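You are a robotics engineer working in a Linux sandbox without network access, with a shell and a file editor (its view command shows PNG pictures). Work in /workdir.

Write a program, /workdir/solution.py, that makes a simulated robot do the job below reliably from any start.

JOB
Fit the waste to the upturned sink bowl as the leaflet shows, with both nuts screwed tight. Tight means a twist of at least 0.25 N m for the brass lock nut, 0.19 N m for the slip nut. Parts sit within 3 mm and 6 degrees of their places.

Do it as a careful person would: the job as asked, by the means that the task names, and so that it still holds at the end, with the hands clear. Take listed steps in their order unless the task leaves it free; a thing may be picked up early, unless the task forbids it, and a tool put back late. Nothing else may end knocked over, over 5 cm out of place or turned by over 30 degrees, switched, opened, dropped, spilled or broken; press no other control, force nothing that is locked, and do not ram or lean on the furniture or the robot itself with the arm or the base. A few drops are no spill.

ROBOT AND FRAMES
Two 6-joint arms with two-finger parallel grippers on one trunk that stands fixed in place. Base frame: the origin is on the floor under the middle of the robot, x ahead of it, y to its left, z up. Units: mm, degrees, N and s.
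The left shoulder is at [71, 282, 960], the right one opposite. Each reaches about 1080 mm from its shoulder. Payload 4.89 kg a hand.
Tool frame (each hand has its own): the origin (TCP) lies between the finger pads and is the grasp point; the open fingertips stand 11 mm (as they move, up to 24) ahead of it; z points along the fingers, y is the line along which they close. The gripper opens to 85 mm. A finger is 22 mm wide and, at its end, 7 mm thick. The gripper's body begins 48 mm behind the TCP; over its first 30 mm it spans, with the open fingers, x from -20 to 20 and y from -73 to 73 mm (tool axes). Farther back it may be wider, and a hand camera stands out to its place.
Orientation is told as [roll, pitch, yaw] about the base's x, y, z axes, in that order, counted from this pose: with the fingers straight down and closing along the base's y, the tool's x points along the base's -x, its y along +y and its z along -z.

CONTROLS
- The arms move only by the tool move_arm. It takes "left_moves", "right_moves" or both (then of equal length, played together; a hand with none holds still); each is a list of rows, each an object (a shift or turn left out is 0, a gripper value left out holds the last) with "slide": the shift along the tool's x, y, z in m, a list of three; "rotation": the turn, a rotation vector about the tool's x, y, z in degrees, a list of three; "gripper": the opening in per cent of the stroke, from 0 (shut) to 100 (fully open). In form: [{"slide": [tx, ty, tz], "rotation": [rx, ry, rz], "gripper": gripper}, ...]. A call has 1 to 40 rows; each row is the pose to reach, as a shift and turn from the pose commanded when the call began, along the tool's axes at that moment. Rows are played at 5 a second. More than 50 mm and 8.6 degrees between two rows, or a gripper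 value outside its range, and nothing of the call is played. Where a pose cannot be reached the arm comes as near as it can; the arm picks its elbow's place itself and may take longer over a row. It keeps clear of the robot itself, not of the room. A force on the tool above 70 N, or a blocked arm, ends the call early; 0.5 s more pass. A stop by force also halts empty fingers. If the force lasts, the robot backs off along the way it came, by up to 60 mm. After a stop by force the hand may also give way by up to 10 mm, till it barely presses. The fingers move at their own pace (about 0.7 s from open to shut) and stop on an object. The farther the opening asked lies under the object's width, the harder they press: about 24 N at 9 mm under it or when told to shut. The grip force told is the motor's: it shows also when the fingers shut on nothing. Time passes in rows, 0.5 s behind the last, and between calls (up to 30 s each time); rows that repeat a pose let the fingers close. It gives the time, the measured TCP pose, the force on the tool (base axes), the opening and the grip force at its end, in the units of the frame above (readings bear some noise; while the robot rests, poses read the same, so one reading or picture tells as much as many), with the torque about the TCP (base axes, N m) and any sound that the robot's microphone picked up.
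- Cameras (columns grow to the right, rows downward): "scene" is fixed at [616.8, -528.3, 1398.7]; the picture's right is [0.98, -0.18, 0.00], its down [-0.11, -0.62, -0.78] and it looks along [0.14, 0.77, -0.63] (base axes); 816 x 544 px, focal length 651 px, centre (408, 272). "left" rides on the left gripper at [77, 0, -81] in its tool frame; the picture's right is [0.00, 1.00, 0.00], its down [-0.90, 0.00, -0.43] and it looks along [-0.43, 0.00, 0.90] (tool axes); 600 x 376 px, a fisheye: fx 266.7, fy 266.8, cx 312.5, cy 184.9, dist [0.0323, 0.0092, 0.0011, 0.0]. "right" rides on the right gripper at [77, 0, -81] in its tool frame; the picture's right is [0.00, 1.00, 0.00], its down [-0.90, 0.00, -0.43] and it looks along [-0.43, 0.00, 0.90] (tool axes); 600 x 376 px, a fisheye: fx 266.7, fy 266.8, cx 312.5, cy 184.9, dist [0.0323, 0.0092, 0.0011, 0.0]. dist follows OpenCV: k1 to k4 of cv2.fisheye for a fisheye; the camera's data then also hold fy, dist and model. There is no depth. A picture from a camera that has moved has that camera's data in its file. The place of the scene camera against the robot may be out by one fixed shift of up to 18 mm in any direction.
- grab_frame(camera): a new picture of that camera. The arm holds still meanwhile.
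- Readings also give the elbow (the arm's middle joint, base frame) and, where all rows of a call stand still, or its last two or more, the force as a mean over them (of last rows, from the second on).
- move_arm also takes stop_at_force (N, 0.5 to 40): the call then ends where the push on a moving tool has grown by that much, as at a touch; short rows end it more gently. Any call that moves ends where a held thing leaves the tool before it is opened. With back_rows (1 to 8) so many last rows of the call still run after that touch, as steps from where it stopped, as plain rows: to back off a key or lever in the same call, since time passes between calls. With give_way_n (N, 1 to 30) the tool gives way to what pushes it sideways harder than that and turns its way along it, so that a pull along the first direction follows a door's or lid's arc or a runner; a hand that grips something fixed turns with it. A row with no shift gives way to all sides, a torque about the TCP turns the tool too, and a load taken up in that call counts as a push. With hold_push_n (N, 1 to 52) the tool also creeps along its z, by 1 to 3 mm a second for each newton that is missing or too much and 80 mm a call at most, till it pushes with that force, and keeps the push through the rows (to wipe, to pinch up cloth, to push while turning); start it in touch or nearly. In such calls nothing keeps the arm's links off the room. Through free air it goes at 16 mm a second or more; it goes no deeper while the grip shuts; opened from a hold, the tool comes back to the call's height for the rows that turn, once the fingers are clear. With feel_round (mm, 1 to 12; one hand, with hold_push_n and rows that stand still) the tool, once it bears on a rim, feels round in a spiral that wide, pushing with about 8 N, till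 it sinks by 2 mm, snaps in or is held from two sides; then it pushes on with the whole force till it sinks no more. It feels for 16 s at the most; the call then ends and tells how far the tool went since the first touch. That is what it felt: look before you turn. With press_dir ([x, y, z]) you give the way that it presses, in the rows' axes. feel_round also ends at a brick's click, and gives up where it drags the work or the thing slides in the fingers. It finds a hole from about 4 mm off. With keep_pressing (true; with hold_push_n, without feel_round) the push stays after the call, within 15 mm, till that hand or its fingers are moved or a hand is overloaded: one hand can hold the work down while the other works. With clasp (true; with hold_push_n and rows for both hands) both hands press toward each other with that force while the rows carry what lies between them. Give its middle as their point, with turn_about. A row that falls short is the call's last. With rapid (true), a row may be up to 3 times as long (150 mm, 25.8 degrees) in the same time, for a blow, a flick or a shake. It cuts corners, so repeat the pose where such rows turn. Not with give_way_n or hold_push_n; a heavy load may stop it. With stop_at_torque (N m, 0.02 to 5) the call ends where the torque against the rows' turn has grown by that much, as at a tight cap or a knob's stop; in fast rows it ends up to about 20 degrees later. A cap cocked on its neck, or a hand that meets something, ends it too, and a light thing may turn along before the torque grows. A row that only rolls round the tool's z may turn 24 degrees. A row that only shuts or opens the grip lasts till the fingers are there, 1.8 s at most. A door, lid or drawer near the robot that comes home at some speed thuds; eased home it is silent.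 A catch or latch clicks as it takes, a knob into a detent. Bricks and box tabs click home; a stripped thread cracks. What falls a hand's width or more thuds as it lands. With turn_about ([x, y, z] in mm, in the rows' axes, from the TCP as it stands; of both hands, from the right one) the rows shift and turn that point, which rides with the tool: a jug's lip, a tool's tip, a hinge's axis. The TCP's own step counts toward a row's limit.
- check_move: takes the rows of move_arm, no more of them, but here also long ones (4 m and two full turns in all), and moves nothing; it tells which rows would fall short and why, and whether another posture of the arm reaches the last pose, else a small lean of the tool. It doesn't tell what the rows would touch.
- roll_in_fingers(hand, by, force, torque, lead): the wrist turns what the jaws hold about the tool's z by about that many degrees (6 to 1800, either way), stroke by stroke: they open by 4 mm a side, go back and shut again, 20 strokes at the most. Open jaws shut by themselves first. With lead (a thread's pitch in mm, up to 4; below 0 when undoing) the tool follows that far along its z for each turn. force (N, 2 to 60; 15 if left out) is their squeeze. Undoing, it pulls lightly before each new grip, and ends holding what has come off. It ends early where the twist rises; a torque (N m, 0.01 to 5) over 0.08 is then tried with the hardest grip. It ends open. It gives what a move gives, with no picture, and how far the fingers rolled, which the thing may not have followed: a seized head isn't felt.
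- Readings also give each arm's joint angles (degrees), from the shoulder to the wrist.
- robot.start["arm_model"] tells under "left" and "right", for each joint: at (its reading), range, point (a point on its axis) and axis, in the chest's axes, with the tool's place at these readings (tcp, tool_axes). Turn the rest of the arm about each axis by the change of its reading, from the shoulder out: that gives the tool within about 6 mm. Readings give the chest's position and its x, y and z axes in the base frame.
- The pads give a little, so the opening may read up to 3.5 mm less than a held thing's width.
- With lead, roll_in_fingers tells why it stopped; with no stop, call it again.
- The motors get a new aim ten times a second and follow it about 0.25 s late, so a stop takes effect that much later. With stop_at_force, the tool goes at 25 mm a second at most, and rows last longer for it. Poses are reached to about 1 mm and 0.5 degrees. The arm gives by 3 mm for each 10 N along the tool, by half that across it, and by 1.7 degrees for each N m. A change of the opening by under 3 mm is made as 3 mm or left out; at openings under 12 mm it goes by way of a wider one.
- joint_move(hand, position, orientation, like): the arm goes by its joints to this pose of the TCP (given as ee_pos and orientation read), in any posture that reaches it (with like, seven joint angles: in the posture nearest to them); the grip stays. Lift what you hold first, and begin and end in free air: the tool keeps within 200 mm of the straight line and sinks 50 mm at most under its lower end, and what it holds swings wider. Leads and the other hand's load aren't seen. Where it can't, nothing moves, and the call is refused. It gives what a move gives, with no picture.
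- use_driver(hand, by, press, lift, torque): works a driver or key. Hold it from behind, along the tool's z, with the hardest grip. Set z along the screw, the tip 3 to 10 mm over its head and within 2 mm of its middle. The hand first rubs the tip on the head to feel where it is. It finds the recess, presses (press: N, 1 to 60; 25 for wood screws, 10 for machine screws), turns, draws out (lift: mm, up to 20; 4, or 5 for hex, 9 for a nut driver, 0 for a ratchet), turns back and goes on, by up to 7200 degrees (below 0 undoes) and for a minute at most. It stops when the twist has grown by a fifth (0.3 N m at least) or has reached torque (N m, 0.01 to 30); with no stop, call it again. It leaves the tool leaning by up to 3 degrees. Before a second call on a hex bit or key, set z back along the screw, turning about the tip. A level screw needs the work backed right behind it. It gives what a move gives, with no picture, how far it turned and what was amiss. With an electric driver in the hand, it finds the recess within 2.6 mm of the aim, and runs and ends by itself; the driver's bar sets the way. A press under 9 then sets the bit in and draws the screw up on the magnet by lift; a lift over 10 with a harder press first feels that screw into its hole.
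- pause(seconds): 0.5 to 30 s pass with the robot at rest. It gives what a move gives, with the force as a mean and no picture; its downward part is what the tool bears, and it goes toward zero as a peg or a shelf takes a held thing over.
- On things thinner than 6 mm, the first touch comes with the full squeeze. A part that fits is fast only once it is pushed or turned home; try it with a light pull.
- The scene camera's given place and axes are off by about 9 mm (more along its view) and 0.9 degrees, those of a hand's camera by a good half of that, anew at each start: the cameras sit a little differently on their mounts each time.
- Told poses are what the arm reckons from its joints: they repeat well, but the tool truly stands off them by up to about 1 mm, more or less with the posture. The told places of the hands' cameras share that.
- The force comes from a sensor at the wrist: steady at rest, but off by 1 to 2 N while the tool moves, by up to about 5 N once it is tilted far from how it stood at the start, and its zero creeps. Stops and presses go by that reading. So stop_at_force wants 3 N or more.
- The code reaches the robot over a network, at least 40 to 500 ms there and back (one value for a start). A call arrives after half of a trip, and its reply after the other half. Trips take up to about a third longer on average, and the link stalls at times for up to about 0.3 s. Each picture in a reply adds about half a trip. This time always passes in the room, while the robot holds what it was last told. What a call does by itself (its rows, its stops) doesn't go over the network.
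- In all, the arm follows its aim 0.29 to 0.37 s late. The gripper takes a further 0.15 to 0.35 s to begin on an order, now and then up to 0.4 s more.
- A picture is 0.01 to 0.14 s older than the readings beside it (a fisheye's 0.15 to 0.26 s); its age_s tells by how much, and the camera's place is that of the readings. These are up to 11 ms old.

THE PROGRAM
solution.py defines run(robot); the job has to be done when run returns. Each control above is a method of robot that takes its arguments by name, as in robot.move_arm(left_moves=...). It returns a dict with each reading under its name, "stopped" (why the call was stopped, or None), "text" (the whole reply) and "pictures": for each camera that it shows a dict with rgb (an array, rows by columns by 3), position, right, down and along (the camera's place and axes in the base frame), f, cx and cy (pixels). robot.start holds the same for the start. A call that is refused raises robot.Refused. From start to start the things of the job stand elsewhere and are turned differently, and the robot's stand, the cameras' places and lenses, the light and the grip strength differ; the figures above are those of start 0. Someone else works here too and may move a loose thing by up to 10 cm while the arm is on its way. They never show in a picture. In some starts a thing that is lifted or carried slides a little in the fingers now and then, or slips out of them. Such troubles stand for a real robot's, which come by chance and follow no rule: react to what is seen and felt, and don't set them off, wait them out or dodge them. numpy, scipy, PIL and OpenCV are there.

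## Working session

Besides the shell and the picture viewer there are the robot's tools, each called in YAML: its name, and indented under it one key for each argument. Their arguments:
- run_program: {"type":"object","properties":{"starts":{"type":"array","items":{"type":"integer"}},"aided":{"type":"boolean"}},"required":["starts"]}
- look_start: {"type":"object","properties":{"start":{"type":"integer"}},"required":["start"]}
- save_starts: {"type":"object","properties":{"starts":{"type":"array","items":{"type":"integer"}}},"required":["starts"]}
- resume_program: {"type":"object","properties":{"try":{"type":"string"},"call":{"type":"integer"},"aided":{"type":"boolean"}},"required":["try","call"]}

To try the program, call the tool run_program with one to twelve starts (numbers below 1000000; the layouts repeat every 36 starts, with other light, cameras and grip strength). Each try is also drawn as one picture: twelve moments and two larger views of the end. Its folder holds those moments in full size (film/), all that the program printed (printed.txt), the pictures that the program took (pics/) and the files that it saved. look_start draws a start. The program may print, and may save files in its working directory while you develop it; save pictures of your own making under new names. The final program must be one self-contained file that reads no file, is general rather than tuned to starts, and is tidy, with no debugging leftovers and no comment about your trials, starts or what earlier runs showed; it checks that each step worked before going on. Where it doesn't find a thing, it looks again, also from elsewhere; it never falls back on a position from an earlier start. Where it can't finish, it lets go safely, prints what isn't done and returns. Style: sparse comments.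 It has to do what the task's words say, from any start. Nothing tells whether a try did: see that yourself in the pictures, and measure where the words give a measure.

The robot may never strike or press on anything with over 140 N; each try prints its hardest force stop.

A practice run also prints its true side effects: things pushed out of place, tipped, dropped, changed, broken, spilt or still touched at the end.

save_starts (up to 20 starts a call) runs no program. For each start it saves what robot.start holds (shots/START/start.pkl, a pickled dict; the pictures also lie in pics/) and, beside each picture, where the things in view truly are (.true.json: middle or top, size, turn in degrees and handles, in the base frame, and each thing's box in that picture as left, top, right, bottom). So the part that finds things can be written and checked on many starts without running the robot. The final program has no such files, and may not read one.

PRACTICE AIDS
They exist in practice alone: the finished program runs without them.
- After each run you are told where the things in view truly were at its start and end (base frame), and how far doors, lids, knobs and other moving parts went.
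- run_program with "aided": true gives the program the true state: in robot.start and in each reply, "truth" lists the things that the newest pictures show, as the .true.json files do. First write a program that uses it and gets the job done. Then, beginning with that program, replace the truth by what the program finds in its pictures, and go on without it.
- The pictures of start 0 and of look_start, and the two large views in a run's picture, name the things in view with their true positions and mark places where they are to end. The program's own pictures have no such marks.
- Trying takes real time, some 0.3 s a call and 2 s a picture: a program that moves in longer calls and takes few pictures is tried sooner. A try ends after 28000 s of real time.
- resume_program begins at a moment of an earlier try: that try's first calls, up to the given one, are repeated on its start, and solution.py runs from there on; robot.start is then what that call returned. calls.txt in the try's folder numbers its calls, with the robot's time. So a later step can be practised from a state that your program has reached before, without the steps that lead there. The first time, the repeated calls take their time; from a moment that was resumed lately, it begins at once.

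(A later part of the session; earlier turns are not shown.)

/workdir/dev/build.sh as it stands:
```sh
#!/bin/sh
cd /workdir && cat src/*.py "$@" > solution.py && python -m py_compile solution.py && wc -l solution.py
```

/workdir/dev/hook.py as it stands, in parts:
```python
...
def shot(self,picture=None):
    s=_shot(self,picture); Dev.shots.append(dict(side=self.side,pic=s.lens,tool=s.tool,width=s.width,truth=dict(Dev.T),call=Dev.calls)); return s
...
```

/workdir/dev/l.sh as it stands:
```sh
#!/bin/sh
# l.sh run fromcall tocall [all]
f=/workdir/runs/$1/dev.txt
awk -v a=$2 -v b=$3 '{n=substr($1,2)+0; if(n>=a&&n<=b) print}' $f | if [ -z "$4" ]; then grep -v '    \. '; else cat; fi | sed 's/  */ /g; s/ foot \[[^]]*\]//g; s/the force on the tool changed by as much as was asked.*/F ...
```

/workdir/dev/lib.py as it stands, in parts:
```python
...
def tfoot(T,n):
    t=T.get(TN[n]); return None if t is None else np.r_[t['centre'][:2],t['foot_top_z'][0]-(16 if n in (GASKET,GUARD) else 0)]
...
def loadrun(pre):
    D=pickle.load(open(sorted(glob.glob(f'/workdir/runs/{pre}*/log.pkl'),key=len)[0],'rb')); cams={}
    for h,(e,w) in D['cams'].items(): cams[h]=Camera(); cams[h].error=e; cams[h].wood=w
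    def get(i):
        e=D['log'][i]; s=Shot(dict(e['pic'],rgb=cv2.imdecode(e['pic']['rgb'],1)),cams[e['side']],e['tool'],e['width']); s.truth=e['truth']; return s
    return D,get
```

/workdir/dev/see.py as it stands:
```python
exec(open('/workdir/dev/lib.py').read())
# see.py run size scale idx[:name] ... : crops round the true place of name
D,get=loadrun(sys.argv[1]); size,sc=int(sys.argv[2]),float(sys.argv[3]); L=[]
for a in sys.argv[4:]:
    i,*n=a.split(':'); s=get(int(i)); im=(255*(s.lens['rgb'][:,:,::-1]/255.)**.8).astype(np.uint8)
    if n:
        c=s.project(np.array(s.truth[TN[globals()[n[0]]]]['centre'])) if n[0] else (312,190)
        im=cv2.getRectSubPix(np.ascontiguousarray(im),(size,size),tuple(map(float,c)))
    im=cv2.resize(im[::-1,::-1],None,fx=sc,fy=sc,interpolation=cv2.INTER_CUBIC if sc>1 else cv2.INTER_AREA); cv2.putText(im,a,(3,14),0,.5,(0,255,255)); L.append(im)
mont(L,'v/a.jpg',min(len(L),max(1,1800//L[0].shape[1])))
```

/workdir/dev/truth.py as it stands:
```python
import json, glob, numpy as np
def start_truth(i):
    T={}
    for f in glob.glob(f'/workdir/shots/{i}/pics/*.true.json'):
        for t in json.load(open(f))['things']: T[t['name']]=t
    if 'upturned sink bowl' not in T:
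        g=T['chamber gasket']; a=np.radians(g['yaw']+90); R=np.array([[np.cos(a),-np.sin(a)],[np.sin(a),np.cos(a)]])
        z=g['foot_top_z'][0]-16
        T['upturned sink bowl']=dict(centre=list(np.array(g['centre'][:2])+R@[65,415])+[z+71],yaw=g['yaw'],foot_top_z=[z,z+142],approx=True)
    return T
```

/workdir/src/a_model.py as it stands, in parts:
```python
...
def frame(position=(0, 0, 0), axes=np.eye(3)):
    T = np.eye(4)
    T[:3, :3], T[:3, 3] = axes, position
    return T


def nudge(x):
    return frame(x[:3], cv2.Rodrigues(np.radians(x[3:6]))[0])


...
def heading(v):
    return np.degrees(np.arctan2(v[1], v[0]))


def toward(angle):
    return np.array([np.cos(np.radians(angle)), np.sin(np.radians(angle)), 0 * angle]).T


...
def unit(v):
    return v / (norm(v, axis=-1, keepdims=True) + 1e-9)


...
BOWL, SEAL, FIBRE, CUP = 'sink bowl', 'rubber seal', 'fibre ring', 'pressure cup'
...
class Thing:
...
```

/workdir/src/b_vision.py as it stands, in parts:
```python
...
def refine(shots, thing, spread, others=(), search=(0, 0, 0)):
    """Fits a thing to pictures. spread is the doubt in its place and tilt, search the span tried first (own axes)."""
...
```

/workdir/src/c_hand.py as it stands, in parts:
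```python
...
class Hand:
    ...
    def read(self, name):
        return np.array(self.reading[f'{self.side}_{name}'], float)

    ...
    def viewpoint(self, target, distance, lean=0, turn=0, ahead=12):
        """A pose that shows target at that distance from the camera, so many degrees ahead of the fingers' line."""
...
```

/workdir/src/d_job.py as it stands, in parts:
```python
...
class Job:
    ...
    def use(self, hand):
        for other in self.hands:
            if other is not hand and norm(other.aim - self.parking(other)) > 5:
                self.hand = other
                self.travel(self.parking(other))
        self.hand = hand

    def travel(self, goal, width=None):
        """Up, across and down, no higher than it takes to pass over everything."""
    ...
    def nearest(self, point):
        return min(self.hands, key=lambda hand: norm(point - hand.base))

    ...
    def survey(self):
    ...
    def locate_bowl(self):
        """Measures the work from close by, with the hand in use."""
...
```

run_program:
  starts: [0,1,4,11,13,15,21,27]
  aided: true

```text
start 0: the program ran to its end; ended at 167 s after 80 calls; force stops 0; side effects: ws seal on the floor; picture: runs/017_start0/film.png
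truly, at the start (base frame, mm): rubber seal middle [629.0, 435.0, 762.0], turned -78.0 degrees; fibre ring middle [770.0, 464.0, 761.0], turned -78.0 degrees; pressure cup middle [898.0, 39.0, 766.0], turned -79.0 degrees; flanged washer middle [608.0, 256.0, 754.0], turned -42.0 degrees; tail pipe middle [907.0, -83.0, 777.0], turned 157.0 degrees; brass lock nut middle [745.0, 3.0, 749.0], turned -153.0 degrees; slip nut middle [746.0, -108.0, 753.0], turned -163.0 degrees; ring board middle [700.0, 449.0, 752.0], turned -78.0 degrees; upturned sink bowl middle [782.0, 210.0, 815.0], turned -77.0 degrees; chamber gasket middle [809.0, -209.0, 762.0], turned -77.0 degrees
truly, at the end (base frame, mm): rubber seal middle [753.0, 1283.0, 6.0], turned -38.0 degrees; fibre ring middle [770.0, 464.0, 761.0], turned -78.0 degrees; pressure cup middle [898.0, 39.0, 766.0], turned -79.0 degrees; flanged washer middle [608.0, 256.0, 754.0], turned -42.0 degrees; tail pipe middle [907.0, -83.0, 777.0], turned 157.0 degrees; brass lock nut middle [745.0, 3.0, 749.0], turned -153.0 degrees; slip nut middle [746.0, -108.0, 753.0], turned -163.0 degrees
Trying again: the part slipped out of the fingers
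Trying again: no hand can get at the rubber seal
Trying again: no hand can get at the rubber seal
Trying again: no hand can get at the rubber seal
Trying again: no hand can get at the rubber seal
Trying again: no hand can get at the rubber seal
Trying again: no hand can get at the rubber seal
Trying again: no hand can get at the rubber seal
Trying again: no hand can get at the rubber seal
Stopped because the rubber seal does not go home. Not fitted: rubber seal, fibre ring, pressure cup, lock nut, flanged washer, tail pipe, slip nut.

start 1: the program ran to its end; ended at 845 s after 341 calls; force stops 0; side effects: none; picture: runs/017_start1/film.png
truly, at the start (base frame, mm): rubber seal middle [406.0, 104.0, 749.0], turned -42.0 degrees; fibre ring middle [502.0, 212.0, 748.0], turned -42.0 degrees; pressure cup middle [867.0, -11.0, 752.0], turned -36.0 degrees; flanged washer middle [854.0, -163.0, 740.0], turned 87.0 degrees; tail pipe middle [813.0, -95.0, 763.0], turned 35.0 degrees; brass lock nut middle [761.0, -156.0, 736.0], turned -19.0 degrees; slip nut middle [569.0, -77.0, 739.0], turned 0.0 degrees; upturned sink bowl middle [647.0, 69.0, 802.0], turned -31.0 degrees; ring board middle [454.0, 158.0, 739.0], turned -42.0 degrees; sink waste leaflet middle [767.0, 284.0, 863.0], turned -31.0 degrees
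truly, at the end (base frame, mm): rubber seal middle [647.0, 69.0, 797.0], turned -59.0 degrees; fibre ring middle [646.0, 69.0, 800.0], turned -118.0 degrees; pressure cup middle [646.0, 69.0, 822.0], turned -24.0 degrees; tail pipe middle [646.0, 69.0, 908.0], turned 49.0 degrees; brass lock nut middle [646.0, 69.0, 848.0], turned -22.0 degrees; slip nut middle [646.0, 69.0, 873.0], turned 22.0 degrees

start 4: the program ran to its end; ended at 745 s after 318 calls; force stops 0; side effects: none; picture: runs/017_start4/film.png
truly, at the start (base frame, mm): rubber seal middle [809.0, 45.0, 764.0], turned -95.0 degrees; fibre ring middle [952.0, 33.0, 763.0], turned -95.0 degrees; pressure cup middle [863.0, -423.0, 768.0], turned -89.0 degrees; flanged washer middle [935.0, -325.0, 756.0], turned 103.0 degrees; tail pipe middle [702.0, -239.0, 779.0], turned -70.0 degrees; brass lock nut middle [721.0, -324.0, 751.0], turned -99.0 degrees; slip nut middle [740.0, -429.0, 755.0], turned -80.0 degrees; chamber gasket middle [755.0, -554.0, 764.0], turned -98.0 degrees; gasket board middle [829.0, -565.0, 754.0], turned -98.0 degrees; knurled hub nut middle [663.0, -779.0, 757.0], turned -98.0 degrees
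truly, at the end (base frame, mm): rubber seal middle [878.0, -151.0, 812.0], turned -80.0 degrees; fibre ring middle [877.0, -151.0, 815.0], turned -83.0 degrees; pressure cup middle [877.0, -151.0, 838.0], turned -73.0 degrees; flanged washer middle [877.0, -152.0, 890.0], turned 108.0 degrees; tail pipe middle [877.0, -152.0, 923.0], turned -72.0 degrees; brass lock nut middle [877.0, -151.0, 864.0], turned -82.0 degrees; slip nut middle [877.0, -151.0, 888.0], turned -94.0 degrees

start 11: the program ran to its end; ended at 851 s after 368 calls; force stops 0; side effects: none; picture: runs/017_start11/film.png
truly, at the start (base frame, mm): rubber seal middle [621.0, 314.0, 759.0], turned -77.0 degrees; fibre ring middle [762.0, 347.0, 758.0], turned -77.0 degrees; pressure cup middle [840.0, -105.0, 762.0], turned -82.0 degrees; flanged washer middle [971.0, -142.0, 750.0], turned -86.0 degrees; tail pipe middle [593.0, 37.0, 773.0], turned -21.0 degrees; brass lock nut middle [687.0, -96.0, 746.0], turned 60.0 degrees; slip nut middle [742.0, -197.0, 749.0], turned -48.0 degrees; chamber gasket middle [756.0, -315.0, 759.0], turned -81.0 degrees; ring board middle [692.0, 330.0, 749.0], turned -77.0 degrees; upturned sink bowl middle [753.0, 105.0, 812.0], turned -81.0 degrees; gasket board middle [830.0, -303.0, 749.0], turned -81.0 degrees
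truly, at the end (base frame, mm): rubber seal middle [755.0, 105.0, 807.0], turned -111.0 degrees; fibre ring middle [753.0, 105.0, 809.0], turned -105.0 degrees; pressure cup middle [754.0, 105.0, 832.0], turned -69.0 degrees; tail pipe middle [755.0, 105.0, 918.0], turned -25.0 degrees; brass lock nut middle [754.0, 105.0, 858.0], turned 30.0 degrees; slip nut middle [754.0, 105.0, 883.0], turned -21.0 degrees
Trying again: the part slipped out of the fingers

start 13: the program ran to its end; ended at 875 s after 399 calls; force stops 0; side effects: none; picture: runs/017_start13/film.png
truly, at the start (base frame, mm): rubber seal middle [740.0, 18.0, 759.0], turned -110.0 degrees; fibre ring middle [876.0, -31.0, 758.0], turned -110.0 degrees; pressure cup middle [816.0, -420.0, 763.0], turned 80.0 degrees; flanged washer middle [648.0, -401.0, 751.0], turned -91.0 degrees; tail pipe middle [892.0, -527.0, 774.0], turned 70.0 degrees; brass lock nut middle [601.0, -245.0, 746.0], turned 167.0 degrees; slip nut middle [627.0, -489.0, 750.0], turned -109.0 degrees; chamber gasket middle [627.0, -618.0, 759.0], turned -102.0 degrees; gasket board middle [700.0, -633.0, 749.0], turned -102.0 degrees; ring board middle [808.0, -7.0, 749.0], turned -110.0 degrees; splash guard middle [779.0, -649.0, 768.0], turned -102.0 degrees
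truly, at the end (base frame, mm): rubber seal middle [772.0, -225.0, 808.0], turned -85.0 degrees; fibre ring middle [779.0, -212.0, 853.0], turned -21.0 degrees; pressure cup middle [816.0, -420.0, 763.0], turned 80.0 degrees; flanged washer middle [648.0, -401.0, 751.0], turned -91.0 degrees; tail pipe middle [892.0, -527.0, 774.0], turned 70.0 degrees; brass lock nut middle [601.0, -245.0, 746.0], turned 167.0 degrees; slip nut middle [627.0, -489.0, 750.0], turned -109.0 degrees
Trying again: the rubber seal cannot be gripped
Trying again: the rubber seal is not to be found
Trying again: the fibre ring is not to be found
Trying again: the fibre ring is not to be found
Trying again: the fibre ring is not to be found
Trying again: the fibre ring is not to be found
Trying again: the fibre ring is not to be found
Trying again: the fibre ring is not to be found
Trying again: the fibre ring is not to be found
Stopped because the fibre ring does not go home. Not fitted: fibre ring, pressure cup, lock nut, flanged washer, tail pipe, slip nut.

start 15: the program ran to its end; ended at 735 s after 309 calls; force stops 0; side effects: none; picture: runs/017_start15/film.png
truly, at the start (base frame, mm): rubber seal middle [827.0, 59.0, 764.0], turned -102.0 degrees; fibre ring middle [968.0, 30.0, 763.0], turned -102.0 degrees; pressure cup middle [908.0, -415.0, 768.0], turned -105.0 degrees; flanged washer middle [815.0, -395.0, 755.0], turned 77.0 degrees; tail pipe middle [723.0, -307.0, 779.0], turned 30.0 degrees; brass lock nut middle [812.0, -326.0, 751.0], turned -102.0 degrees; slip nut middle [738.0, -450.0, 755.0], turned -166.0 degrees; chamber gasket middle [727.0, -570.0, 764.0], turned -102.0 degrees
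truly, at the end (base frame, mm): rubber seal middle [881.0, -175.0, 812.0], turned -81.0 degrees; fibre ring middle [881.0, -176.0, 815.0], turned -81.0 degrees; pressure cup middle [880.0, -175.0, 837.0], turned -90.0 degrees; flanged washer middle [880.0, -176.0, 889.0], turned 95.0 degrees; tail pipe middle [880.0, -176.0, 923.0], turned 42.0 degrees; brass lock nut middle [880.0, -175.0, 864.0], turned -167.0 degrees; slip nut middle [880.0, -175.0, 888.0], turned 166.0 degrees

start 21: the program ran to its end; ended at 293 s after 121 calls; force stops 0; side effects: none; picture: runs/017_start21/film.png
truly, at the start (base frame, mm): rubber seal middle [840.0, 161.0, 759.0], turned -98.0 degrees; fibre ring middle [982.0, 141.0, 758.0], turned -98.0 degrees; pressure cup middle [928.0, -289.0, 763.0], turned -97.0 degrees; flanged washer middle [830.0, -272.0, 751.0], turned -96.0 degrees; tail pipe middle [712.0, -294.0, 774.0], turned -130.0 degrees; brass lock nut middle [724.0, -220.0, 746.0], turned 91.0 degrees; slip nut middle [726.0, -62.0, 750.0], turned 76.0 degrees; chamber gasket middle [757.0, -476.0, 759.0], turned -99.0 degrees; gasket board middle [831.0, -487.0, 749.0], turned -99.0 degrees; knurled hub nut middle [663.0, -699.0, 752.0], turned -99.0 degrees; splash guard middle [911.0, -499.0, 768.0], turned -99.0 degrees; steel turntable middle [759.0, -714.0, 751.0], turned -99.0 degrees; ring board middle [911.0, 151.0, 749.0], turned -98.0 degrees; grind ring middle [886.0, -642.0, 758.0], turned -99.0 degrees
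truly, at the end (base frame, mm): rubber seal middle [880.0, -57.0, 852.0], turned -17.0 degrees; fibre ring middle [982.0, 141.0, 758.0], turned -98.0 degrees; pressure cup middle [928.0, -289.0, 763.0], turned -97.0 degrees; flanged washer middle [830.0, -272.0, 751.0], turned -96.0 degrees; tail pipe middle [712.0, -294.0, 774.0], turned -130.0 degrees; brass lock nut middle [724.0, -220.0, 746.0], turned 91.0 degrees; slip nut middle [726.0, -62.0, 750.0], turned 76.0 degrees
Trying again: no hand can get at the rubber seal
Trying again: no hand can get at the rubber seal
Trying again: no hand can get at the rubber seal
Trying again: no hand can get at the rubber seal
Trying again: no hand can get at the rubber seal
Trying again: no hand can get at the rubber seal
Stopped because the rubber seal does not go home. Not fitted: rubber seal, fibre ring, pressure cup, lock nut, flanged washer, tail pipe, slip nut.

start 27: the program ran to its end; ended at 761 s after 307 calls; force stops 0; side effects: none; picture: runs/017_start27/film.png
truly, at the start (base frame, mm): rubber seal middle [777.0, 304.0, 764.0], turned -93.0 degrees; fibre ring middle [921.0, 297.0, 763.0], turned -93.0 degrees; pressure cup middle [944.0, -136.0, 767.0], turned -75.0 degrees; flanged washer middle [714.0, 169.0, 755.0], turned -10.0 degrees; tail pipe middle [832.0, -48.0, 778.0], turned -153.0 degrees; brass lock nut middle [822.0, -147.0, 751.0], turned 33.0 degrees; slip nut middle [723.0, -91.0, 754.0], turned 24.0 degrees; chamber gasket middle [812.0, -313.0, 764.0], turned -89.0 degrees; upturned sink bowl middle [867.0, 103.0, 817.0], turned -89.0 degrees; ring board middle [849.0, 300.0, 754.0], turned -93.0 degrees
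truly, at the end (base frame, mm): rubber seal middle [868.0, 104.0, 812.0], turned -106.0 degrees; fibre ring middle [867.0, 104.0, 815.0], turned -107.0 degrees; pressure cup middle [867.0, 103.0, 837.0], turned -59.0 degrees; tail pipe middle [867.0, 104.0, 923.0], turned -144.0 degrees; brass lock nut middle [867.0, 104.0, 864.0], turned 42.0 degrees; slip nut middle [867.0, 104.0, 888.0], turned 12.0 degrees
```

```bash
cd /workdir && W=190 dev/l.sh 017_start0 14 45 all | grep -v "  q0\.\|^\[14" | cut -c1-190 | head -40; echo;  W=190 dev/l.sh 017_start21 15 62 all | grep -v "note sink\|note rubber" | awk '/ \. /&&!/stop_at/&&NR>22{next} {print}' | head -44
```

```text
[15 58s p8] . l 11 [781.7, 211.4, 957.3] [0.0, -17.9, 18.8] F [-0.65, 0.61, -0.5] T [-0.11, -0.06, -0.06] w 85.1 
[17 61s p9] . l 13 [781.7, 209.5, 957.6] [0.0, -18.3, -51.1] F [0.3, 0.27, 0.0] T [-0.06, 0.09, -0.04] w 85.1 
[18 61s p10] < locate_bowl sink bowl q0.86 tilt 0.0 | err [-1.5 0. 0.6] true z 744 tilt 0 yaw -77
[19 65s p10] . l 14 [626.9, 483.7, 850.0] [0.0, 0.2, 1.3] F [0.72, 0.23, -0.5] T [-0.04, 0.15, -0.01] w 85.1 
[20 65s p11] note rubber seal q0.88 tilt 0.0 | err [-0.7 -0.2 -0.1] true z 760 tilt 0 yaw -78;
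[21 67s p11] . l 3 [626.9, 483.6, 850.2] [0.0, 0.2, 1.3] F [0.8, 0.01, -0.42] T [-0.03, 0.12, 0.01] w 27.9 
[22 69s p11] . l 5 [627.2, 484.2, 800.3] [0.0, 0.2, 1.3] F [0.2, 0.38, -0.08] T [-0.06, 0.02, 0.0] w 27.9 
[23 69s p12] note rubber seal q0.86 tilt 0.0 | err [-0.5 -0.2 -0.3] true z 760 tilt 0 yaw -78;
[24 71s p12] . l 6 {'stop_at_force': 4} [627.3, 484.5, 780.7] [0.0, 0.2, 1.3] F [0.2, 0.25, 0.07] T [-0.06, 0.0, 0.01] w 27.9 
[25 71s p13] note rubber seal q0.87 tilt 0.0 | err [-0.6 -0.3 -0.1] true z 760 tilt 0 yaw -78;
[26 73s p13] . l 3 [627.3, 484.5, 780.7] [0.0, 0.2, 1.3] F [0.24, 0.37, 0.26] T [-0.08, 0.01, 0.0] w 14.3 
[27 74s p13] . l 5 [626.7, 484.4, 811.3] [0.0, 0.2, 1.3] F [0.19, 0.25, -0.34] T [-0.06, 0.06, 0.0] w 14.3 
[27 74s p13] > place ['rubber seal']
[28 76s p13] . l 24 [626.6, 484.1, 923.7] [0.0, 0.1, 1.3] F [0.1, -0.7, -0.6] T [0.09, 0.03, -0.01] w 0.0 stopped in row 6 (left hand): the held thing left the tool; the commanded pose is no
[28 76s p13] < place SETBACK the part slipped out of the fingers
[29 78s p13] . l 3 [626.9, 484.2, 923.4] [0.0, 0.2, 1.3] F [0.52, -0.19, -0.46] T [0.01, 0.04, -0.01] w 27.9 thud, thud, thud 
[30 79s p13] . l 4 [626.6, 483.9, 953.5] [0.0, 0.2, 1.3] F [0.45, 0.16, -0.3] T [-0.05, 0.1, -0.02] w 27.9 
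[31 82s p13] . l 12 [780.6, 210.5, 957.8] [-0.1, -17.9, 18.6] F [-0.4, 0.32, -0.25] T [-0.11, -0.07, -0.07] w 85.1 
[33 86s p14] . l 13 [780.3, 208.7, 958.1] [0.1, -18.0, -51.4] F [-0.07, 1.04, 0.13] T [-0.18, 0.0, -0.05] w 85.1 
[34 87s p14] . l 3 [781.6, 209.4, 958.0] [0.1, -18.0, -51.4] F [-0.01, 0.87, -0.02] T [-0.12, 0.03, -0.04] w 85.1 
[35 87s p15] < locate_bowl sink bowl q0.84 tilt 0.0 | err [-1.6 -0.1 0.4] true z 744 tilt 0 yaw -77
[35 87s p15] > pick ['rubber seal']
[35 87s p15] > find ['rubber seal']
[36 90s p15] . l 9 [755.9, 27.7, 976.6] [-0.3, -0.1, -65.1] F [0.25, 0.05, -0.06] T [-0.08, 0.06, -0.01] w 85.1 
[38 93s p16] . l 13 [745.4, 9.2, 976.6] [0.0, 0.0, 4.8] F [0.69, 0.11, -0.49] T [-0.02, 0.13, -0.01] w 85.1 
[39 93s p17] > discover []
[39 93s p17] green gasket q0.93 tilt 0.0 | err [-0. 2.5 -7.4] true z 760 tilt 0 yaw -77
[39 93s p17] lock nut q0.92 tilt 0.0 | err [0.4 0.7 0.9] true z 744 tilt 0 yaw -153
[39 93s p17] slip nut q0.90 tilt 0.0 | err [0.3 1.3 0.4] true z 744 tilt 0 yaw -163
[39 93s p17] fibre ring q0.87 tilt 0.0 | err [-1.3 -0.2 1.1] true z 760 tilt 0 yaw -78
[39 93s p17] pressure cup q0.86 tilt 0.0 | err [-0.8 1. 0.4] true z 744 tilt 0 yaw -79
[39 93s p17] flanged washer q0.84 tilt 0.0 | err [-0.3 -0.8 -0.5] true z 744 tilt 0 yaw -42
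[39 93s p17] tail pipe q0.81 tilt 0.0 | err [-1.5 1.1 1.8] true z 744 tilt 0 yaw 157
[39 93s p17] splash guard q0.67 tilt 0.0 | err [-5.5 5.8 -7.2] true z 760 tilt 0 yaw -77
[39 93s p17] rubber seal q0.76 tilt 0.0 | err [ 145.8 -1243. 738.3] true z 4 tilt 0 yaw -38
[39 93s p17] < find rubber seal q0.76 tilt 0.0 | err [ 145.8 -1243. 738.3] true z 4 tilt 0 yaw -38
[39 93s p17] < choose_grasp SETBACK no hand can get at the rubber seal
[39 93s p17] < pick SETBACK no hand can get at the rubber seal
[40 97s p17] . l 4 [745.3, 9.2, 1007.2] [0.0, 0.0, 4.8] F [0.34, 0.55, -0.33] T [-0.11, 0.09, 0.0] w 85.1 
[41 100s p17] . l 11 [781.6, 210.4, 957.4] [-0.1, -17.9, 18.7] F [-0.74, 0.63, -0.15] T [-0.13, -0.11, -0.07] w 85.1 

[15 60s p8] . l 12 [882.3, -72.8, 954.3] [-0.3, -22.0, -66.1] F [0.17, 0.68, 1.1] T [-0.01, 0.03, 0.03] w 85.1 
[17 64s p9] . l 13 [879.4, -75.9, 954.2] [-0.1, -22.3, 3.7] F [0.37, -0.13, 0.84] T [0.03, 0.12, 0.03] w 85.1 
[18 64s p10] < locate_bowl sink bowl q0.85 tilt 0.0 | err [-0.5 -0.8 -0.4] true z 741 tilt 0 yaw -99
[19 68s p10] . l 14 [852.7, 208.9, 844.0] [-0.1, -12.1, -18.4] F [0.22, 0.08, 0.47] T [-0.01, 0.0, 0.02] w 85.1 
[21 70s p11] . l 3 [852.6, 208.9, 844.1] [0.0, -12.1, -18.4] F [-0.09, 0.08, 0.49] T [0.0, -0.02, 0.02] w 28.3 
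[22 72s p11] . l 4 [851.7, 208.6, 796.1] [0.0, -12.1, -18.4] F [0.52, -0.44, 0.47] T [0.03, 0.07, 0.03] w 28.3 
[24 74s p12] . l 6 {'stop_at_force': 4} [851.6, 208.5, 777.0] [0.0, -12.1, -18.4] F [-0.1, -0.36, 1.27] T [0.04, 0.06, 0.03] w 28.3 
[26 75s p13] . l 3 [851.6, 208.5, 777.1] [0.0, -12.1, -18.4] F [-0.12, -0.26, 1.38] T [0.04, 0.01, 0.03] w 14.4 
[27 77s p13] . l 5 [851.7, 208.7, 807.3] [0.0, -12.0, -18.4] F [-0.08, -0.75, 0.14] T [0.12, -0.03, 0.0] w 14.4 
[27 77s p13] > place ['rubber seal']
[28 82s p13] . l 21 [876.4, -26.6, 923.5] [0.0, -11.9, 3.6] F [0.01, -0.21, 0.25] T [0.05, 0.07, 0.01] w 14.4 
[29 82s p14] held rubber seal q0.88 tilt 0.2 | err [ 0.4 -0.8 -1.2] true z 903 tilt 0 yaw -75 in tool [ -0.4 -48.89 21.18]
[30 84s p14] . l 4 [875.0, -27.6, 907.6] [0.0, -11.9, 3.6] F [0.92, -0.62, 0.41] T [0.1, 0.21, 0.01] w 14.4 
[31 88s p14] . l 17 {'stop_at_force': 3.5} [875.0, -27.6, 883.6] [0.0, -11.9, 3.6] F [0.4, -0.42, 0.39] T [0.03, 0.04, 0.03] w 14.4 
[32 90s p14] . l 6 {'stop_at_force': 3.5} [874.9, -27.6, 867.0] [0.0, -11.9, 3.6] F [0.01, -0.39, 0.73] T [0.06, 0.03, 0.02] w 14.4 
[32 90s p14] note 105.73709000872327
[33 92s p14] . l 3 [874.9, -27.6, 867.0] [0.0, -11.9, 4.1] F [-0.04, -0.54, 0.63] T [0.11, -0.02, 0.04] w 19.6 
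[34 94s p14] . l 6 [875.4, -27.5, 927.6] [0.0, -11.9, 4.1] F [0.01, -0.74, -0.47] T [0.12, -0.02, 0.03] w 19.6 
[35 99s p14] . l 25 [390.1, 419.4, 1099.7] [0.0, 0.2, 0.2] F [-0.77, -0.16, -0.13] T [0.11, 0.0, -0.01] w 19.6 
[36 105s p14] . r 23 [883.5, -76.9, 952.5] [-0.1, -17.9, -12.4] F [0.84, 0.55, -0.23] T [-0.06, 0.12, -0.02] w 85.1 
[38 108s p15] . r 13 [884.0, -76.4, 952.8] [-0.1, -17.8, 57.5] F [0.2, 0.98, 0.09] T [-0.16, 0.07, 0.02] w 85.1 
[39 108s p16] < locate_bowl sink bowl q0.87 tilt 0.0 | err [ 0.9 -1.6 0.3] true z 741 tilt 0 yaw -99
[39 108s p16] < inspect rubber seal q0.79 tilt 9.8 | err [ 1.5 -1.1 -1.2] true z 810 tilt 10 yaw -74
[39 108s p16] > press_ring ['rubber seal']
[41 116s p16] . r 8 {'stop_at_force': 18} [925.6, -116.0, 841.8] [-3.6, 1.6, 137.3] F [0.39, 1.03, 1.71] T [-0.08, 0.05, 0.01] w 0.0 
[44 125s p16] . r 8 {'stop_at_force': 18} [832.0, -98.4, 842.6] [0.1, 0.1, 22.7] F [-1.05, 0.33, 3.54] T [0.01, 0.08, 0.03] w 0.0 
[47 133s p16] . r 8 {'stop_at_force': 18} [885.6, -19.4, 858.6] [3.6, 1.8, -92.3] F [-2.0, 2.2, 3.3] T [-0.05, 0.1, 0.0] w 0.0 stopped in row 6 (right hand): FSTOP
[50 138s p16] . r 11 {'stop_at_force': 18} [886.3, -20.8, 858.2] [3.7, 1.7, -92.3] F [-0.4, 0.7, 2.0] T [-0.1, 0.03, 0.03] w 0.0 stopped in row 6 (right hand): FSTOP
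[53 147s p16] . r 11 {'stop_at_force': 18} [832.4, -98.3, 836.4] [0.1, -0.4, 22.6] F [-5.09, -0.78, 17.58] T [-0.07, -0.02, 0.05] w 0.0 stopped in row 11 (right hand): FSTOP
[56 155s p16] . r 11 {'stop_at_force': 18} [925.7, -115.3, 851.6] [-3.9, 1.7, 137.5] F [-0.2, 0.4, 3.2] T [-0.04, 0.04, 0.03] w 0.0 stopped in row 8 (right hand): FSTOP
[62 165s p18] < locate_bowl sink bowl q0.92 tilt 0.0 | err [ 0.6 -1.6 0.6] true z 741 tilt 0 yaw -99
[62 165s p18] < inspect rubber seal q0.86 tilt 14.7 | err [ 1.5 -1.2 -1.4] true z 801 tilt 16 yaw -74
[62 165s p18] > press_ring ['rubber seal']
```

```bash
cd /workdir && W=175 dev/l.sh 017_start13 0 260 | grep -v "slip nut\|lock nut\|gasket\|guard\|cup q\|pipe q\|washer q\|discover\|note sink\|locate_bowl\|choose_g" | cut -c1-150 | head -70
```

```text
[0 0s p0] > survey []
[0 0s p0] > find_bowl []
[0 0s p2] < spot_bowl sink bowl q0.33 tilt 0.0
[4 10s p3] < spot_bowl sink bowl q0.83 tilt 0.0 | err [ 12.1 -16.9 14.5] true z 741 tilt 0 yaw -102
[4 10s p3] < find_bowl sink bowl q0.83 tilt 0.0 | err [ 12.1 -16.9 14.5] true z 741 tilt 0 yaw -102
[10 23s p6] < spot_bowl sink bowl q0.82 tilt 0.0 | err [-0.5 -1.5 0.3] true z 741 tilt 0 yaw -102
[17 41s p9] < spot_bowl sink bowl q0.93 tilt 0.0 | err [0.1 0.3 1.3] true z 741 tilt 0 yaw -102
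[17 41s p9] fibre ring q0.88 tilt 0.0 | err [ 0.8 -0.7 1. ] true z 757 tilt 0 yaw -110
[17 41s p9] rubber seal q0.82 tilt 0.0 | err [ 1.3 -1.8 -0.4] true z 757 tilt 0 yaw -110
[17 41s p9] > fit ['rubber seal']
[17 41s p9] > pick ['rubber seal']
[24 80s p12] note rubber seal q0.88 tilt 0.0 | err [ 1.3 -0.8 -0.9] true z 757 tilt 0 yaw -110;
[27 85s p13] note rubber seal q0.81 tilt 0.0 | err [ 1.3 -0.6 -1. ] true z 757 tilt 0 yaw -110;
[29 87s p14] note rubber seal q0.83 tilt 0.0 | err [ 1.2 -0.7 -0.6] true z 757 tilt 0 yaw -110;
[31 91s p14] > place ['rubber seal']
[33 96s p15] note rubber seal q0.77 tilt 0.1 | err [ 0.7 -0.2 -0.8] true z 904 tilt 0 yaw -86; rubber seal q0.77 tilt 0.3 | err [ 0.7 -0.2 -0.8] true 
[33 96s p15] held rubber seal q0.77 tilt 0.3 | err [ 0.7 -0.2 -0.8] true z 904 tilt 0 yaw -86 in tool [ -0.88 -48.92 21.4 ]
[36 104s p15] note 105.47176003380935
[42 114s p17] > pick ['rubber seal']
[42 114s p17] > find ['rubber seal']
[46 121s p19] fibre ring q0.88 tilt 0.0 | err [ 0.8 -0.7 1. ] true z 757 tilt 0 yaw -110
[46 121s p19] rubber seal q0.67 tilt 0.0 | err [ 28.4 -440.4 -79.9] true z 801 tilt 16 yaw -87
[46 121s p19] < find rubber seal q0.67 tilt 0.0 | err [ 28.4 -440.4 -79.9] true z 801 tilt 16 yaw -87
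[52 135s p22] note rubber seal q0.00 tilt 0.0 | err [ 26.6 -437.1 -79.8] true z 801 tilt 16 yaw -87;
[52 135s p22] > find ['rubber seal']
[56 142s p24] fibre ring q0.88 tilt 0.0 | err [ 0.8 -0.7 1. ] true z 757 tilt 0 yaw -110
[60 150s p26] fibre ring q0.88 tilt 0.0 | err [ 0.8 -0.7 1. ] true z 757 tilt 0 yaw -110
[60 150s p26] rubber seal q0.72 tilt 0.0 | err [ 28.7 -440.3 -79.9] true z 801 tilt 16 yaw -87
[60 150s p26] < find rubber seal q0.72 tilt 0.0 | err [ 28.7 -440.3 -79.9] true z 801 tilt 16 yaw -87
[62 156s p27] note rubber seal q0.00 tilt 0.0 | err [ 27.5 -437.8 -79.7] true z 801 tilt 16 yaw -87;
[62 156s p27] > find ['rubber seal']
[66 164s p29] fibre ring q0.88 tilt 0.0 | err [ 0.8 -0.7 1. ] true z 757 tilt 0 yaw -110
[70 172s p31] fibre ring q0.88 tilt 0.0 | err [ 0.8 -0.7 1. ] true z 757 tilt 0 yaw -110
[70 172s p31] rubber seal q0.64 tilt 0.0 | err [ 28.3 -440.4 -80.1] true z 801 tilt 16 yaw -87
[70 172s p31] < find rubber seal q0.64 tilt 0.0 | err [ 28.3 -440.4 -80.1] true z 801 tilt 16 yaw -87
[72 178s p32] note rubber seal q0.00 tilt 0.0 | err [ 26.2 -437. -80.2] true z 801 tilt 16 yaw -87;
[72 178s p32] > find ['rubber seal']
[76 186s p34] fibre ring q0.88 tilt 0.0 | err [ 0.8 -0.7 1. ] true z 757 tilt 0 yaw -110
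[80 194s p36] fibre ring q0.88 tilt 0.0 | err [ 0.8 -0.7 1. ] true z 757 tilt 0 yaw -110
[80 194s p36] rubber seal q0.65 tilt 0.0 | err [ 26.6 -441.5 -80.1] true z 801 tilt 16 yaw -87
[80 194s p36] < find rubber seal q0.65 tilt 0.0 | err [ 26.6 -441.5 -80.1] true z 801 tilt 16 yaw -87
[82 200s p37] note rubber seal q0.01 tilt 0.0 | err [ 24. -431.7 -79.6] true z 801 tilt 16 yaw -87;
[82 200s p37] > find ['rubber seal']
[86 208s p39] fibre ring q0.88 tilt 0.0 | err [ 0.8 -0.7 1. ] true z 757 tilt 0 yaw -110
[90 216s p41] fibre ring q0.88 tilt 0.0 | err [ 0.8 -0.7 1. ] true z 757 tilt 0 yaw -110
[90 216s p41] rubber seal q0.64 tilt 0.0 | err [ 27.2 -440.8 -80.1] true z 801 tilt 16 yaw -87
[90 216s p41] < find rubber seal q0.64 tilt 0.0 | err [ 27.2 -440.8 -80.1] true z 801 tilt 16 yaw -87
[92 222s p42] note rubber seal q0.00 tilt 0.0 | err [ 24.7 -431.1 -80.2] true z 801 tilt 16 yaw -87;
[92 222s p42] > find ['rubber seal']
[96 230s p44] fibre ring q0.88 tilt 0.0 | err [ 0.8 -0.7 1. ] true z 757 tilt 0 yaw -110
[100 238s p46] fibre ring q0.88 tilt 0.0 | err [ 0.8 -0.7 1. ] true z 757 tilt 0 yaw -110
[100 238s p46] rubber seal q0.67 tilt 0.0 | err [ 28.5 -440.9 -79.9] true z 801 tilt 16 yaw -87
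[100 238s p46] < find rubber seal q0.67 tilt 0.0 | err [ 28.5 -440.9 -79.9] true z 801 tilt 16 yaw -87
[100 238s p46] < pick SETBACK the rubber seal cannot be gripped
[105 247s p48] > pick ['rubber seal']
[111 259s p51] note rubber seal q0.00 tilt 0.0 | err [ 26.9 -428.9 -80.2] true z 801 tilt 16 yaw -87;
[111 259s p51] > find ['rubber seal']
[115 267s p53] fibre ring q0.88 tilt 0.0 | err [ 0.8 -0.7 1. ] true z 757 tilt 0 yaw -110
[119 275s p55] fibre ring q0.88 tilt 0.0 | err [ 0.8 -0.7 1. ] true z 757 tilt 0 yaw -110
[119 275s p55] rubber seal q0.63 tilt 0.0 | err [ 28.3 -440.4 -79.8] true z 801 tilt 16 yaw -87
[119 275s p55] < find rubber seal q0.63 tilt 0.0 | err [ 28.3 -440.4 -79.8] true z 801 tilt 16 yaw -87
[121 281s p56] note rubber seal q0.00 tilt 0.0 | err [ 26.3 -428.9 -80.1] true z 801 tilt 16 yaw -87;
[121 281s p56] > find ['rubber seal']
[125 288s p58] fibre ring q0.88 tilt 0.0 | err [ 0.8 -0.7 1. ] true z 757 tilt 0 yaw -110
[129 296s p60] fibre ring q0.88 tilt 0.0 | err [ 0.8 -0.7 1. ] true z 757 tilt 0 yaw -110
[129 296s p60] rubber seal q0.61 tilt 0.0 | err [ 27. -440.9 -80. ] true z 801 tilt 16 yaw -87
[129 296s p60] < find rubber seal q0.61 tilt 0.0 | err [ 27. -440.9 -80. ] true z 801 tilt 16 yaw -87
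[131 302s p61] note rubber seal q0.01 tilt 0.0 | err [ 23.5 -430.9 -79.7] true z 801 tilt 16 yaw -87;
[131 302s p61] > find ['rubber seal']
[135 310s p63] fibre ring q0.88 tilt 0.0 | err [ 0.8 -0.7 1. ] true z 757 tilt 0 yaw -110
```

```bash
cd /workdir && n=$(grep "> place \['fibre" runs/017_start13/dev.txt | head -1 | sed 's/\[\([0-9]*\).*/\1/'); W=175 dev/l.sh 017_start13 $n $((n+12)) all | grep -v "note [sf]" | cut -c1-170; p=$(grep "> place \['fibre" runs/017_start13/dev.txt | head -1 | sed 's/.* p\([0-9]*\)\].*/\1/'); python dev/see.py 017_start13 260 1.7 15:SEAL $p:FIBRE $((p+1)):FIBRE $((p+2)):FIBRE
```

```text
[253 590s p90] . r 5 [864.8, -78.5, 807.3] [-0.1, 0.1, -14.5] F [-0.01, -0.03, -0.2] T [0.01, 0.04, -0.04] w 14.0 
[253 590s p90] > place ['fibre ring']
[254 595s p90] . r 21 [787.9, -272.6, 923.7] [-0.1, 0.4, 15.3] F [0.36, 0.06, -0.23] T [-0.03, 0.07, -0.02] w 14.0 
[255 595s p91] held fibre ring q0.82 tilt 0.6 | err [ 1. -0.4 -0.5] true z 904 tilt 0 yaw -81 in tool [-1.36 48.67 19.96]
[256 597s p91] . r 4 [785.9, -271.3, 907.7] [-0.3, -0.3, 15.3] F [0.26, 0.38, -0.19] T [-0.06, 0.05, -0.01] w 14.0 
[257 601s p91] . r 17 {'stop_at_force': 3.5} [786.2, -271.4, 883.3] [-0.3, -0.3, 15.3] F [0.18, 0.29, 0.65] T [-0.05, 0.02, -0.01] w 14.0 
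[258 603s p91] . r 6 {'stop_at_force': 3.5} [786.4, -271.7, 866.1] [-0.3, -0.3, 15.3] F [0.19, 0.17, 0.23] T [0.0, 0.04, 0.0] w 14.0 
[258 603s p91] note 104.57437634741427
[259 605s p91] . r 3 [786.4, -271.5, 866.8] [-0.1, -0.3, 15.3] F [0.16, -0.4, 1.44] T [0.09, 0.09, 0.01] w 18.7 
[260 607s p91] . r 6 [786.1, -271.9, 927.9] [-0.3, -0.3, 15.3] F [0.27, -0.06, 0.19] T [0.05, 0.07, 0.0] w 18.7 
[261 610s p91] . r 9 [775.3, -225.1, 953.5] [-0.2, -18.0, 50.4] F [-0.07, 0.47, -0.59] T [0.0, -0.04, -0.05] w 85.0 
[263 613s p92] . r 13 [774.9, -225.5, 953.2] [0.2, -17.9, -19.8] F [0.27, 0.19, 0.05] T [-0.05, 0.07, -0.05] w 85.0 
[264 613s p93] < locate_bowl sink bowl q0.82 tilt 0.0 | err [1.1 0.1 0.2] true z 741 tilt 0 yaw -102
[264 613s p93] < inspect fibre ring q0.58 tilt 4.0 | err [ 0.3 -2.8 -12.5] true z 809 tilt 14 yaw -81
[264 613s p93] > press_ring ['fibre ring']
[265 621s p93] . r 25 [811.4, -267.5, 869.3] [0.0, -0.2, 130.4] F [0.93, 0.04, -0.2] T [0.01, 0.13, -0.01] w 0.0 
```

View /workdir/v/a.jpg

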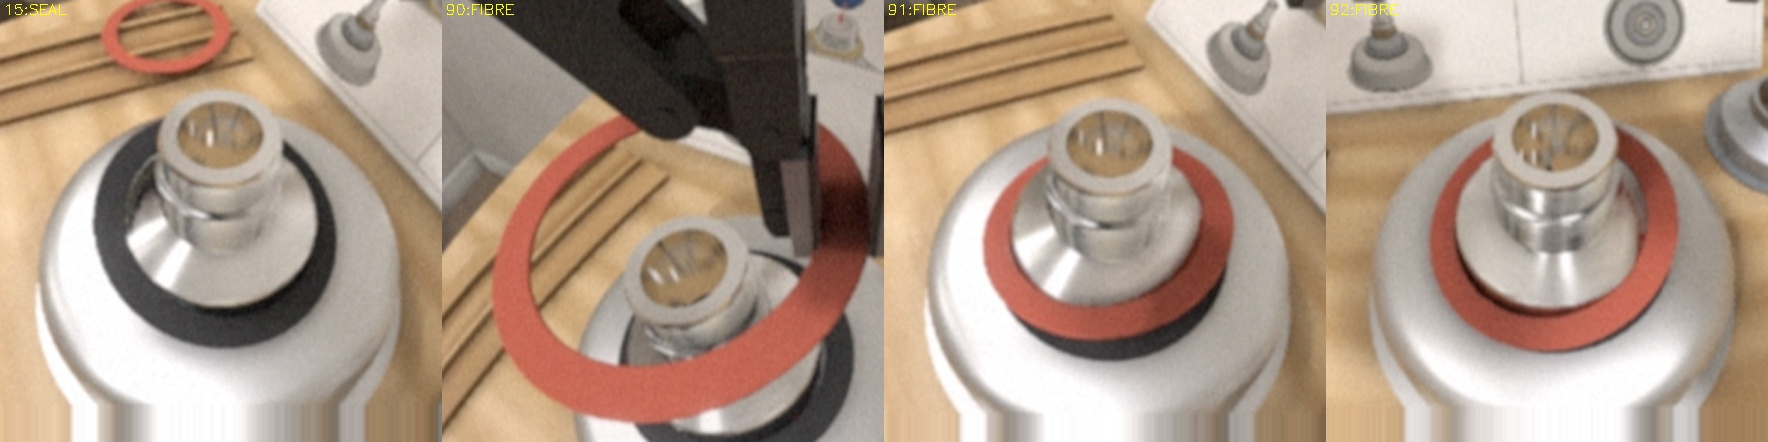

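```bash
cd /workdir && cat > dev/t6.py <<'E'
exec(open('/workdir/dev/lib.py').read())
for run,i,name in (('017_start13',15,SEAL),('017_start13',91,FIBRE),('017_start13',93,FIBRE),('017_start21',14,SEAL),('017_start21',16,SEAL),('017_start21',18,SEAL),('017_start21',20,SEAL),('016_start2',14,SEAL),('016_start3',14,SEAL),('016_start33',14,SEAL),('016_start24',14,SEAL),('017_start1',14,SEAL),('017_start4',14,SEAL),('017_start27',14,SEAL)):
    D,get=loadrun(run); ss=[get(i),get(i+1)]; T=ss[1].truth; t=T[name]
    b=refine(ss,Thing(BOWL,frame(tfoot(T,BOWL))),(3,3,2,0,0),search=(3,3,0))
    th=max((refine(ss,Thing(name,nudge([*(np.array(t['centre'])-[0,0,2]),*(t['tilt']*toward(a))])),(2,2,3,3,3),[b],(2,2,3)) for a in np.arange(0,360,30.)),key=quality)
    hi=-unit(th.frame[:2,2]); o=th.middle-b.foot
    print(run,i,name[:5],f'q{th.quality:.2f} tilt {th.tilt:.1f}/{t["tilt"]} high az {heading(hi):.0f} off along {o[:2]@hi:.1f} across {np.cross(np.r_[hi,0],o)[2]:.1f} z {o[2]:.1f}')
E
python dev/t6.py; cat > dev/x1.py <<'E'
def run(robot):
    job=Job(robot); job.survey(); job.use(job.nearest(job.bowl.foot)); job.locate_bowl()
    h=job.hand
    for lean in (38,):
        p=h.viewpoint(job.bowl.foot+[0,0,80],170,lean=lean,ahead=45); job.travel(p); h.shot()
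E
dev/build.sh dev/x1.py dev/hook.py
```

```text
017_start13 15 rubbe q0.83 tilt 17.1/16 high az 121 off along -1.3 across -0.3 z 80.8
017_start13 91 fibre q0.86 tilt 14.4/14 high az -93 off along -2.8 across -0.2 z 83.1
017_start13 93 fibre q0.67 tilt 50.2/50 high az -119 off along -15.1 across -0.5 z 111.7
017_start21 14 rubbe q0.80 tilt 9.8/10 high az 83 off along -0.5 across 0.4 z 81.6
017_start21 16 rubbe q0.85 tilt 15.2/16 high az 40 off along -0.5 across -0.4 z 80.0
017_start21 18 rubbe q0.27 tilt 56.1/56 high az -91 off along -19.8 across -2.9 z 110.5
017_start21 20 rubbe q0.13 tilt 56.4/56 high az -90 off along -27.0 across -2.3 z 108.6
016_start2 14 rubbe q0.80 tilt 1.4/1 high az -87 off along 0.8 across -0.1 z 85.4
016_start3 14 rubbe q0.82 tilt 11.1/13 high az 36 off along 0.2 across -0.1 z 80.1
016_start33 14 rubbe q0.80 tilt 1.3/2 high az 63 off along -1.5 across 0.8 z 88.8
016_start24 14 rubbe q0.82 tilt 2.0/1 high az -131 off along 0.2 across -0.1 z 88.3
017_start1 14 rubbe q0.86 tilt 6.5/7 high az -22 off along -0.7 across -0.3 z 84.3
017_start4 14 rubbe q0.82 tilt 13.3/13 high az 115 off along -0.6 across -0.1 z 80.7
017_start27 14 rubbe q0.75 tilt 1.7/1 high az -128 off along -0.3 across -0.1 z 86.1
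1124 solution.py
```

run_program:
  starts: [24]
  aided: true

```text
start 24: the program ran to its end; ended at 81 s after 21 calls; force stops 0; side effects: none; picture: runs/018_start24/film.png
truly, at the start (base frame, mm): rubber seal middle [720.0, 196.0, 748.0], turned -97.0 degrees; fibre ring middle [863.0, 180.0, 747.0], turned -97.0 degrees; pressure cup middle [919.0, -329.0, 752.0], turned -97.0 degrees; flanged washer middle [634.0, -20.0, 740.0], turned 70.0 degrees; tail pipe middle [716.0, -289.0, 763.0], turned -143.0 degrees; brass lock nut middle [680.0, -189.0, 735.0], turned -89.0 degrees; slip nut middle [636.0, -268.0, 739.0], turned -129.0 degrees; chamber gasket middle [680.0, -431.0, 748.0], turned -96.0 degrees; ring board middle [791.0, 188.0, 738.0], turned -97.0 degrees; gasket board middle [755.0, -439.0, 738.0], turned -96.0 degrees; knurled hub nut middle [596.0, -658.0, 741.0], turned -96.0 degrees; upturned sink bowl middle [788.0, -25.0, 801.0], turned -96.0 degrees; splash guard middle [834.0, -447.0, 757.0], turned -96.0 degrees; steel turntable middle [693.0, -668.0, 740.0], turned -96.0 degrees
truly, at the end (base frame, mm): rubber seal middle [720.0, 196.0, 748.0], turned -97.0 degrees; fibre ring middle [863.0, 180.0, 747.0], turned -97.0 degrees; pressure cup middle [919.0, -329.0, 752.0], turned -97.0 degrees; flanged washer middle [634.0, -20.0, 740.0], turned 70.0 degrees; tail pipe middle [716.0, -289.0, 763.0], turned -143.0 degrees; brass lock nut middle [680.0, -189.0, 735.0], turned -89.0 degrees; slip nut middle [636.0, -268.0, 739.0], turned -129.0 degrees; upturned sink bowl middle [788.0, -25.0, 801.0], turned -96.0 degrees; ring board middle [791.0, 188.0, 738.0], turned -97.0 degrees; sink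 waste leaflet middle [1035.0, -51.0, 863.0], turned -96.0 degrees; chamber gasket middle [680.0, -431.0, 748.0], turned -96.0 degrees; gasket board middle [755.0, -439.0, 738.0], turned -96.0 degrees; splash guard middle [834.0, -447.0, 757.0], turned -96.0 degrees
```

```bash
cd /workdir && python dev/see.py 018 220 3.5 10:BOWL
```

```text
(no output)
```

View /workdir/v/a.jpg

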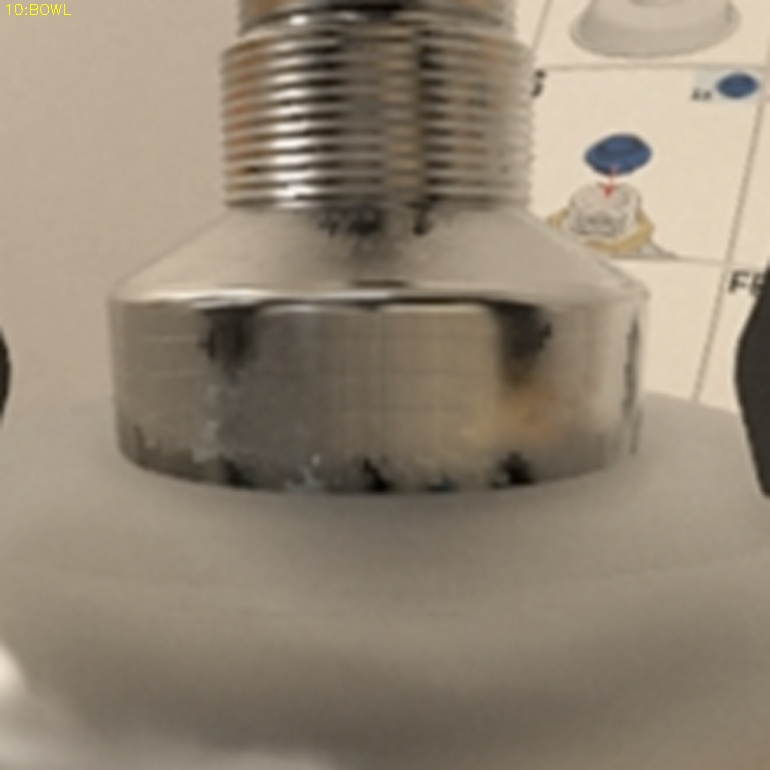

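```bash
cd /workdir
python - <<'E'
exec(open('/workdir/dev/lib.py').read())
T=start_truth(24); print({k:(v['size'],v['foot_top_z']) for k,v in T.items() if k in ('splash guard','ring board','chamber gasket','pressure cup')})
E
python dev/see.py 017_start13 200 2 17:GUARD 18:GUARD 24:GUARD 25:GUARD; sed -n '/def find(self/,/def note/p' src/d_job.py | head -5
```

```text
{'pressure cup': ([106.0, 106.0, 43.0], [730.0, 773.0]), 'chamber gasket': ([132.0, 132.0, 4.0], [746.0, 750.0]), 'ring board': ([100.0, 270.0, 16.0], [730.0, 746.0]), 'splash guard': ([92.0, 92.0, 22.0], [746.0, 768.0])}
    def find(self, name, near=None):
        """Looks for a part that is not where it was last seen, in ever wider rounds."""
        last = self.loose.pop(name, None)
        centre = self.bowl.foot
        places = [np.r_[p[:2], centre[2]] for p in (near, last and last.foot) if p is not None]
```

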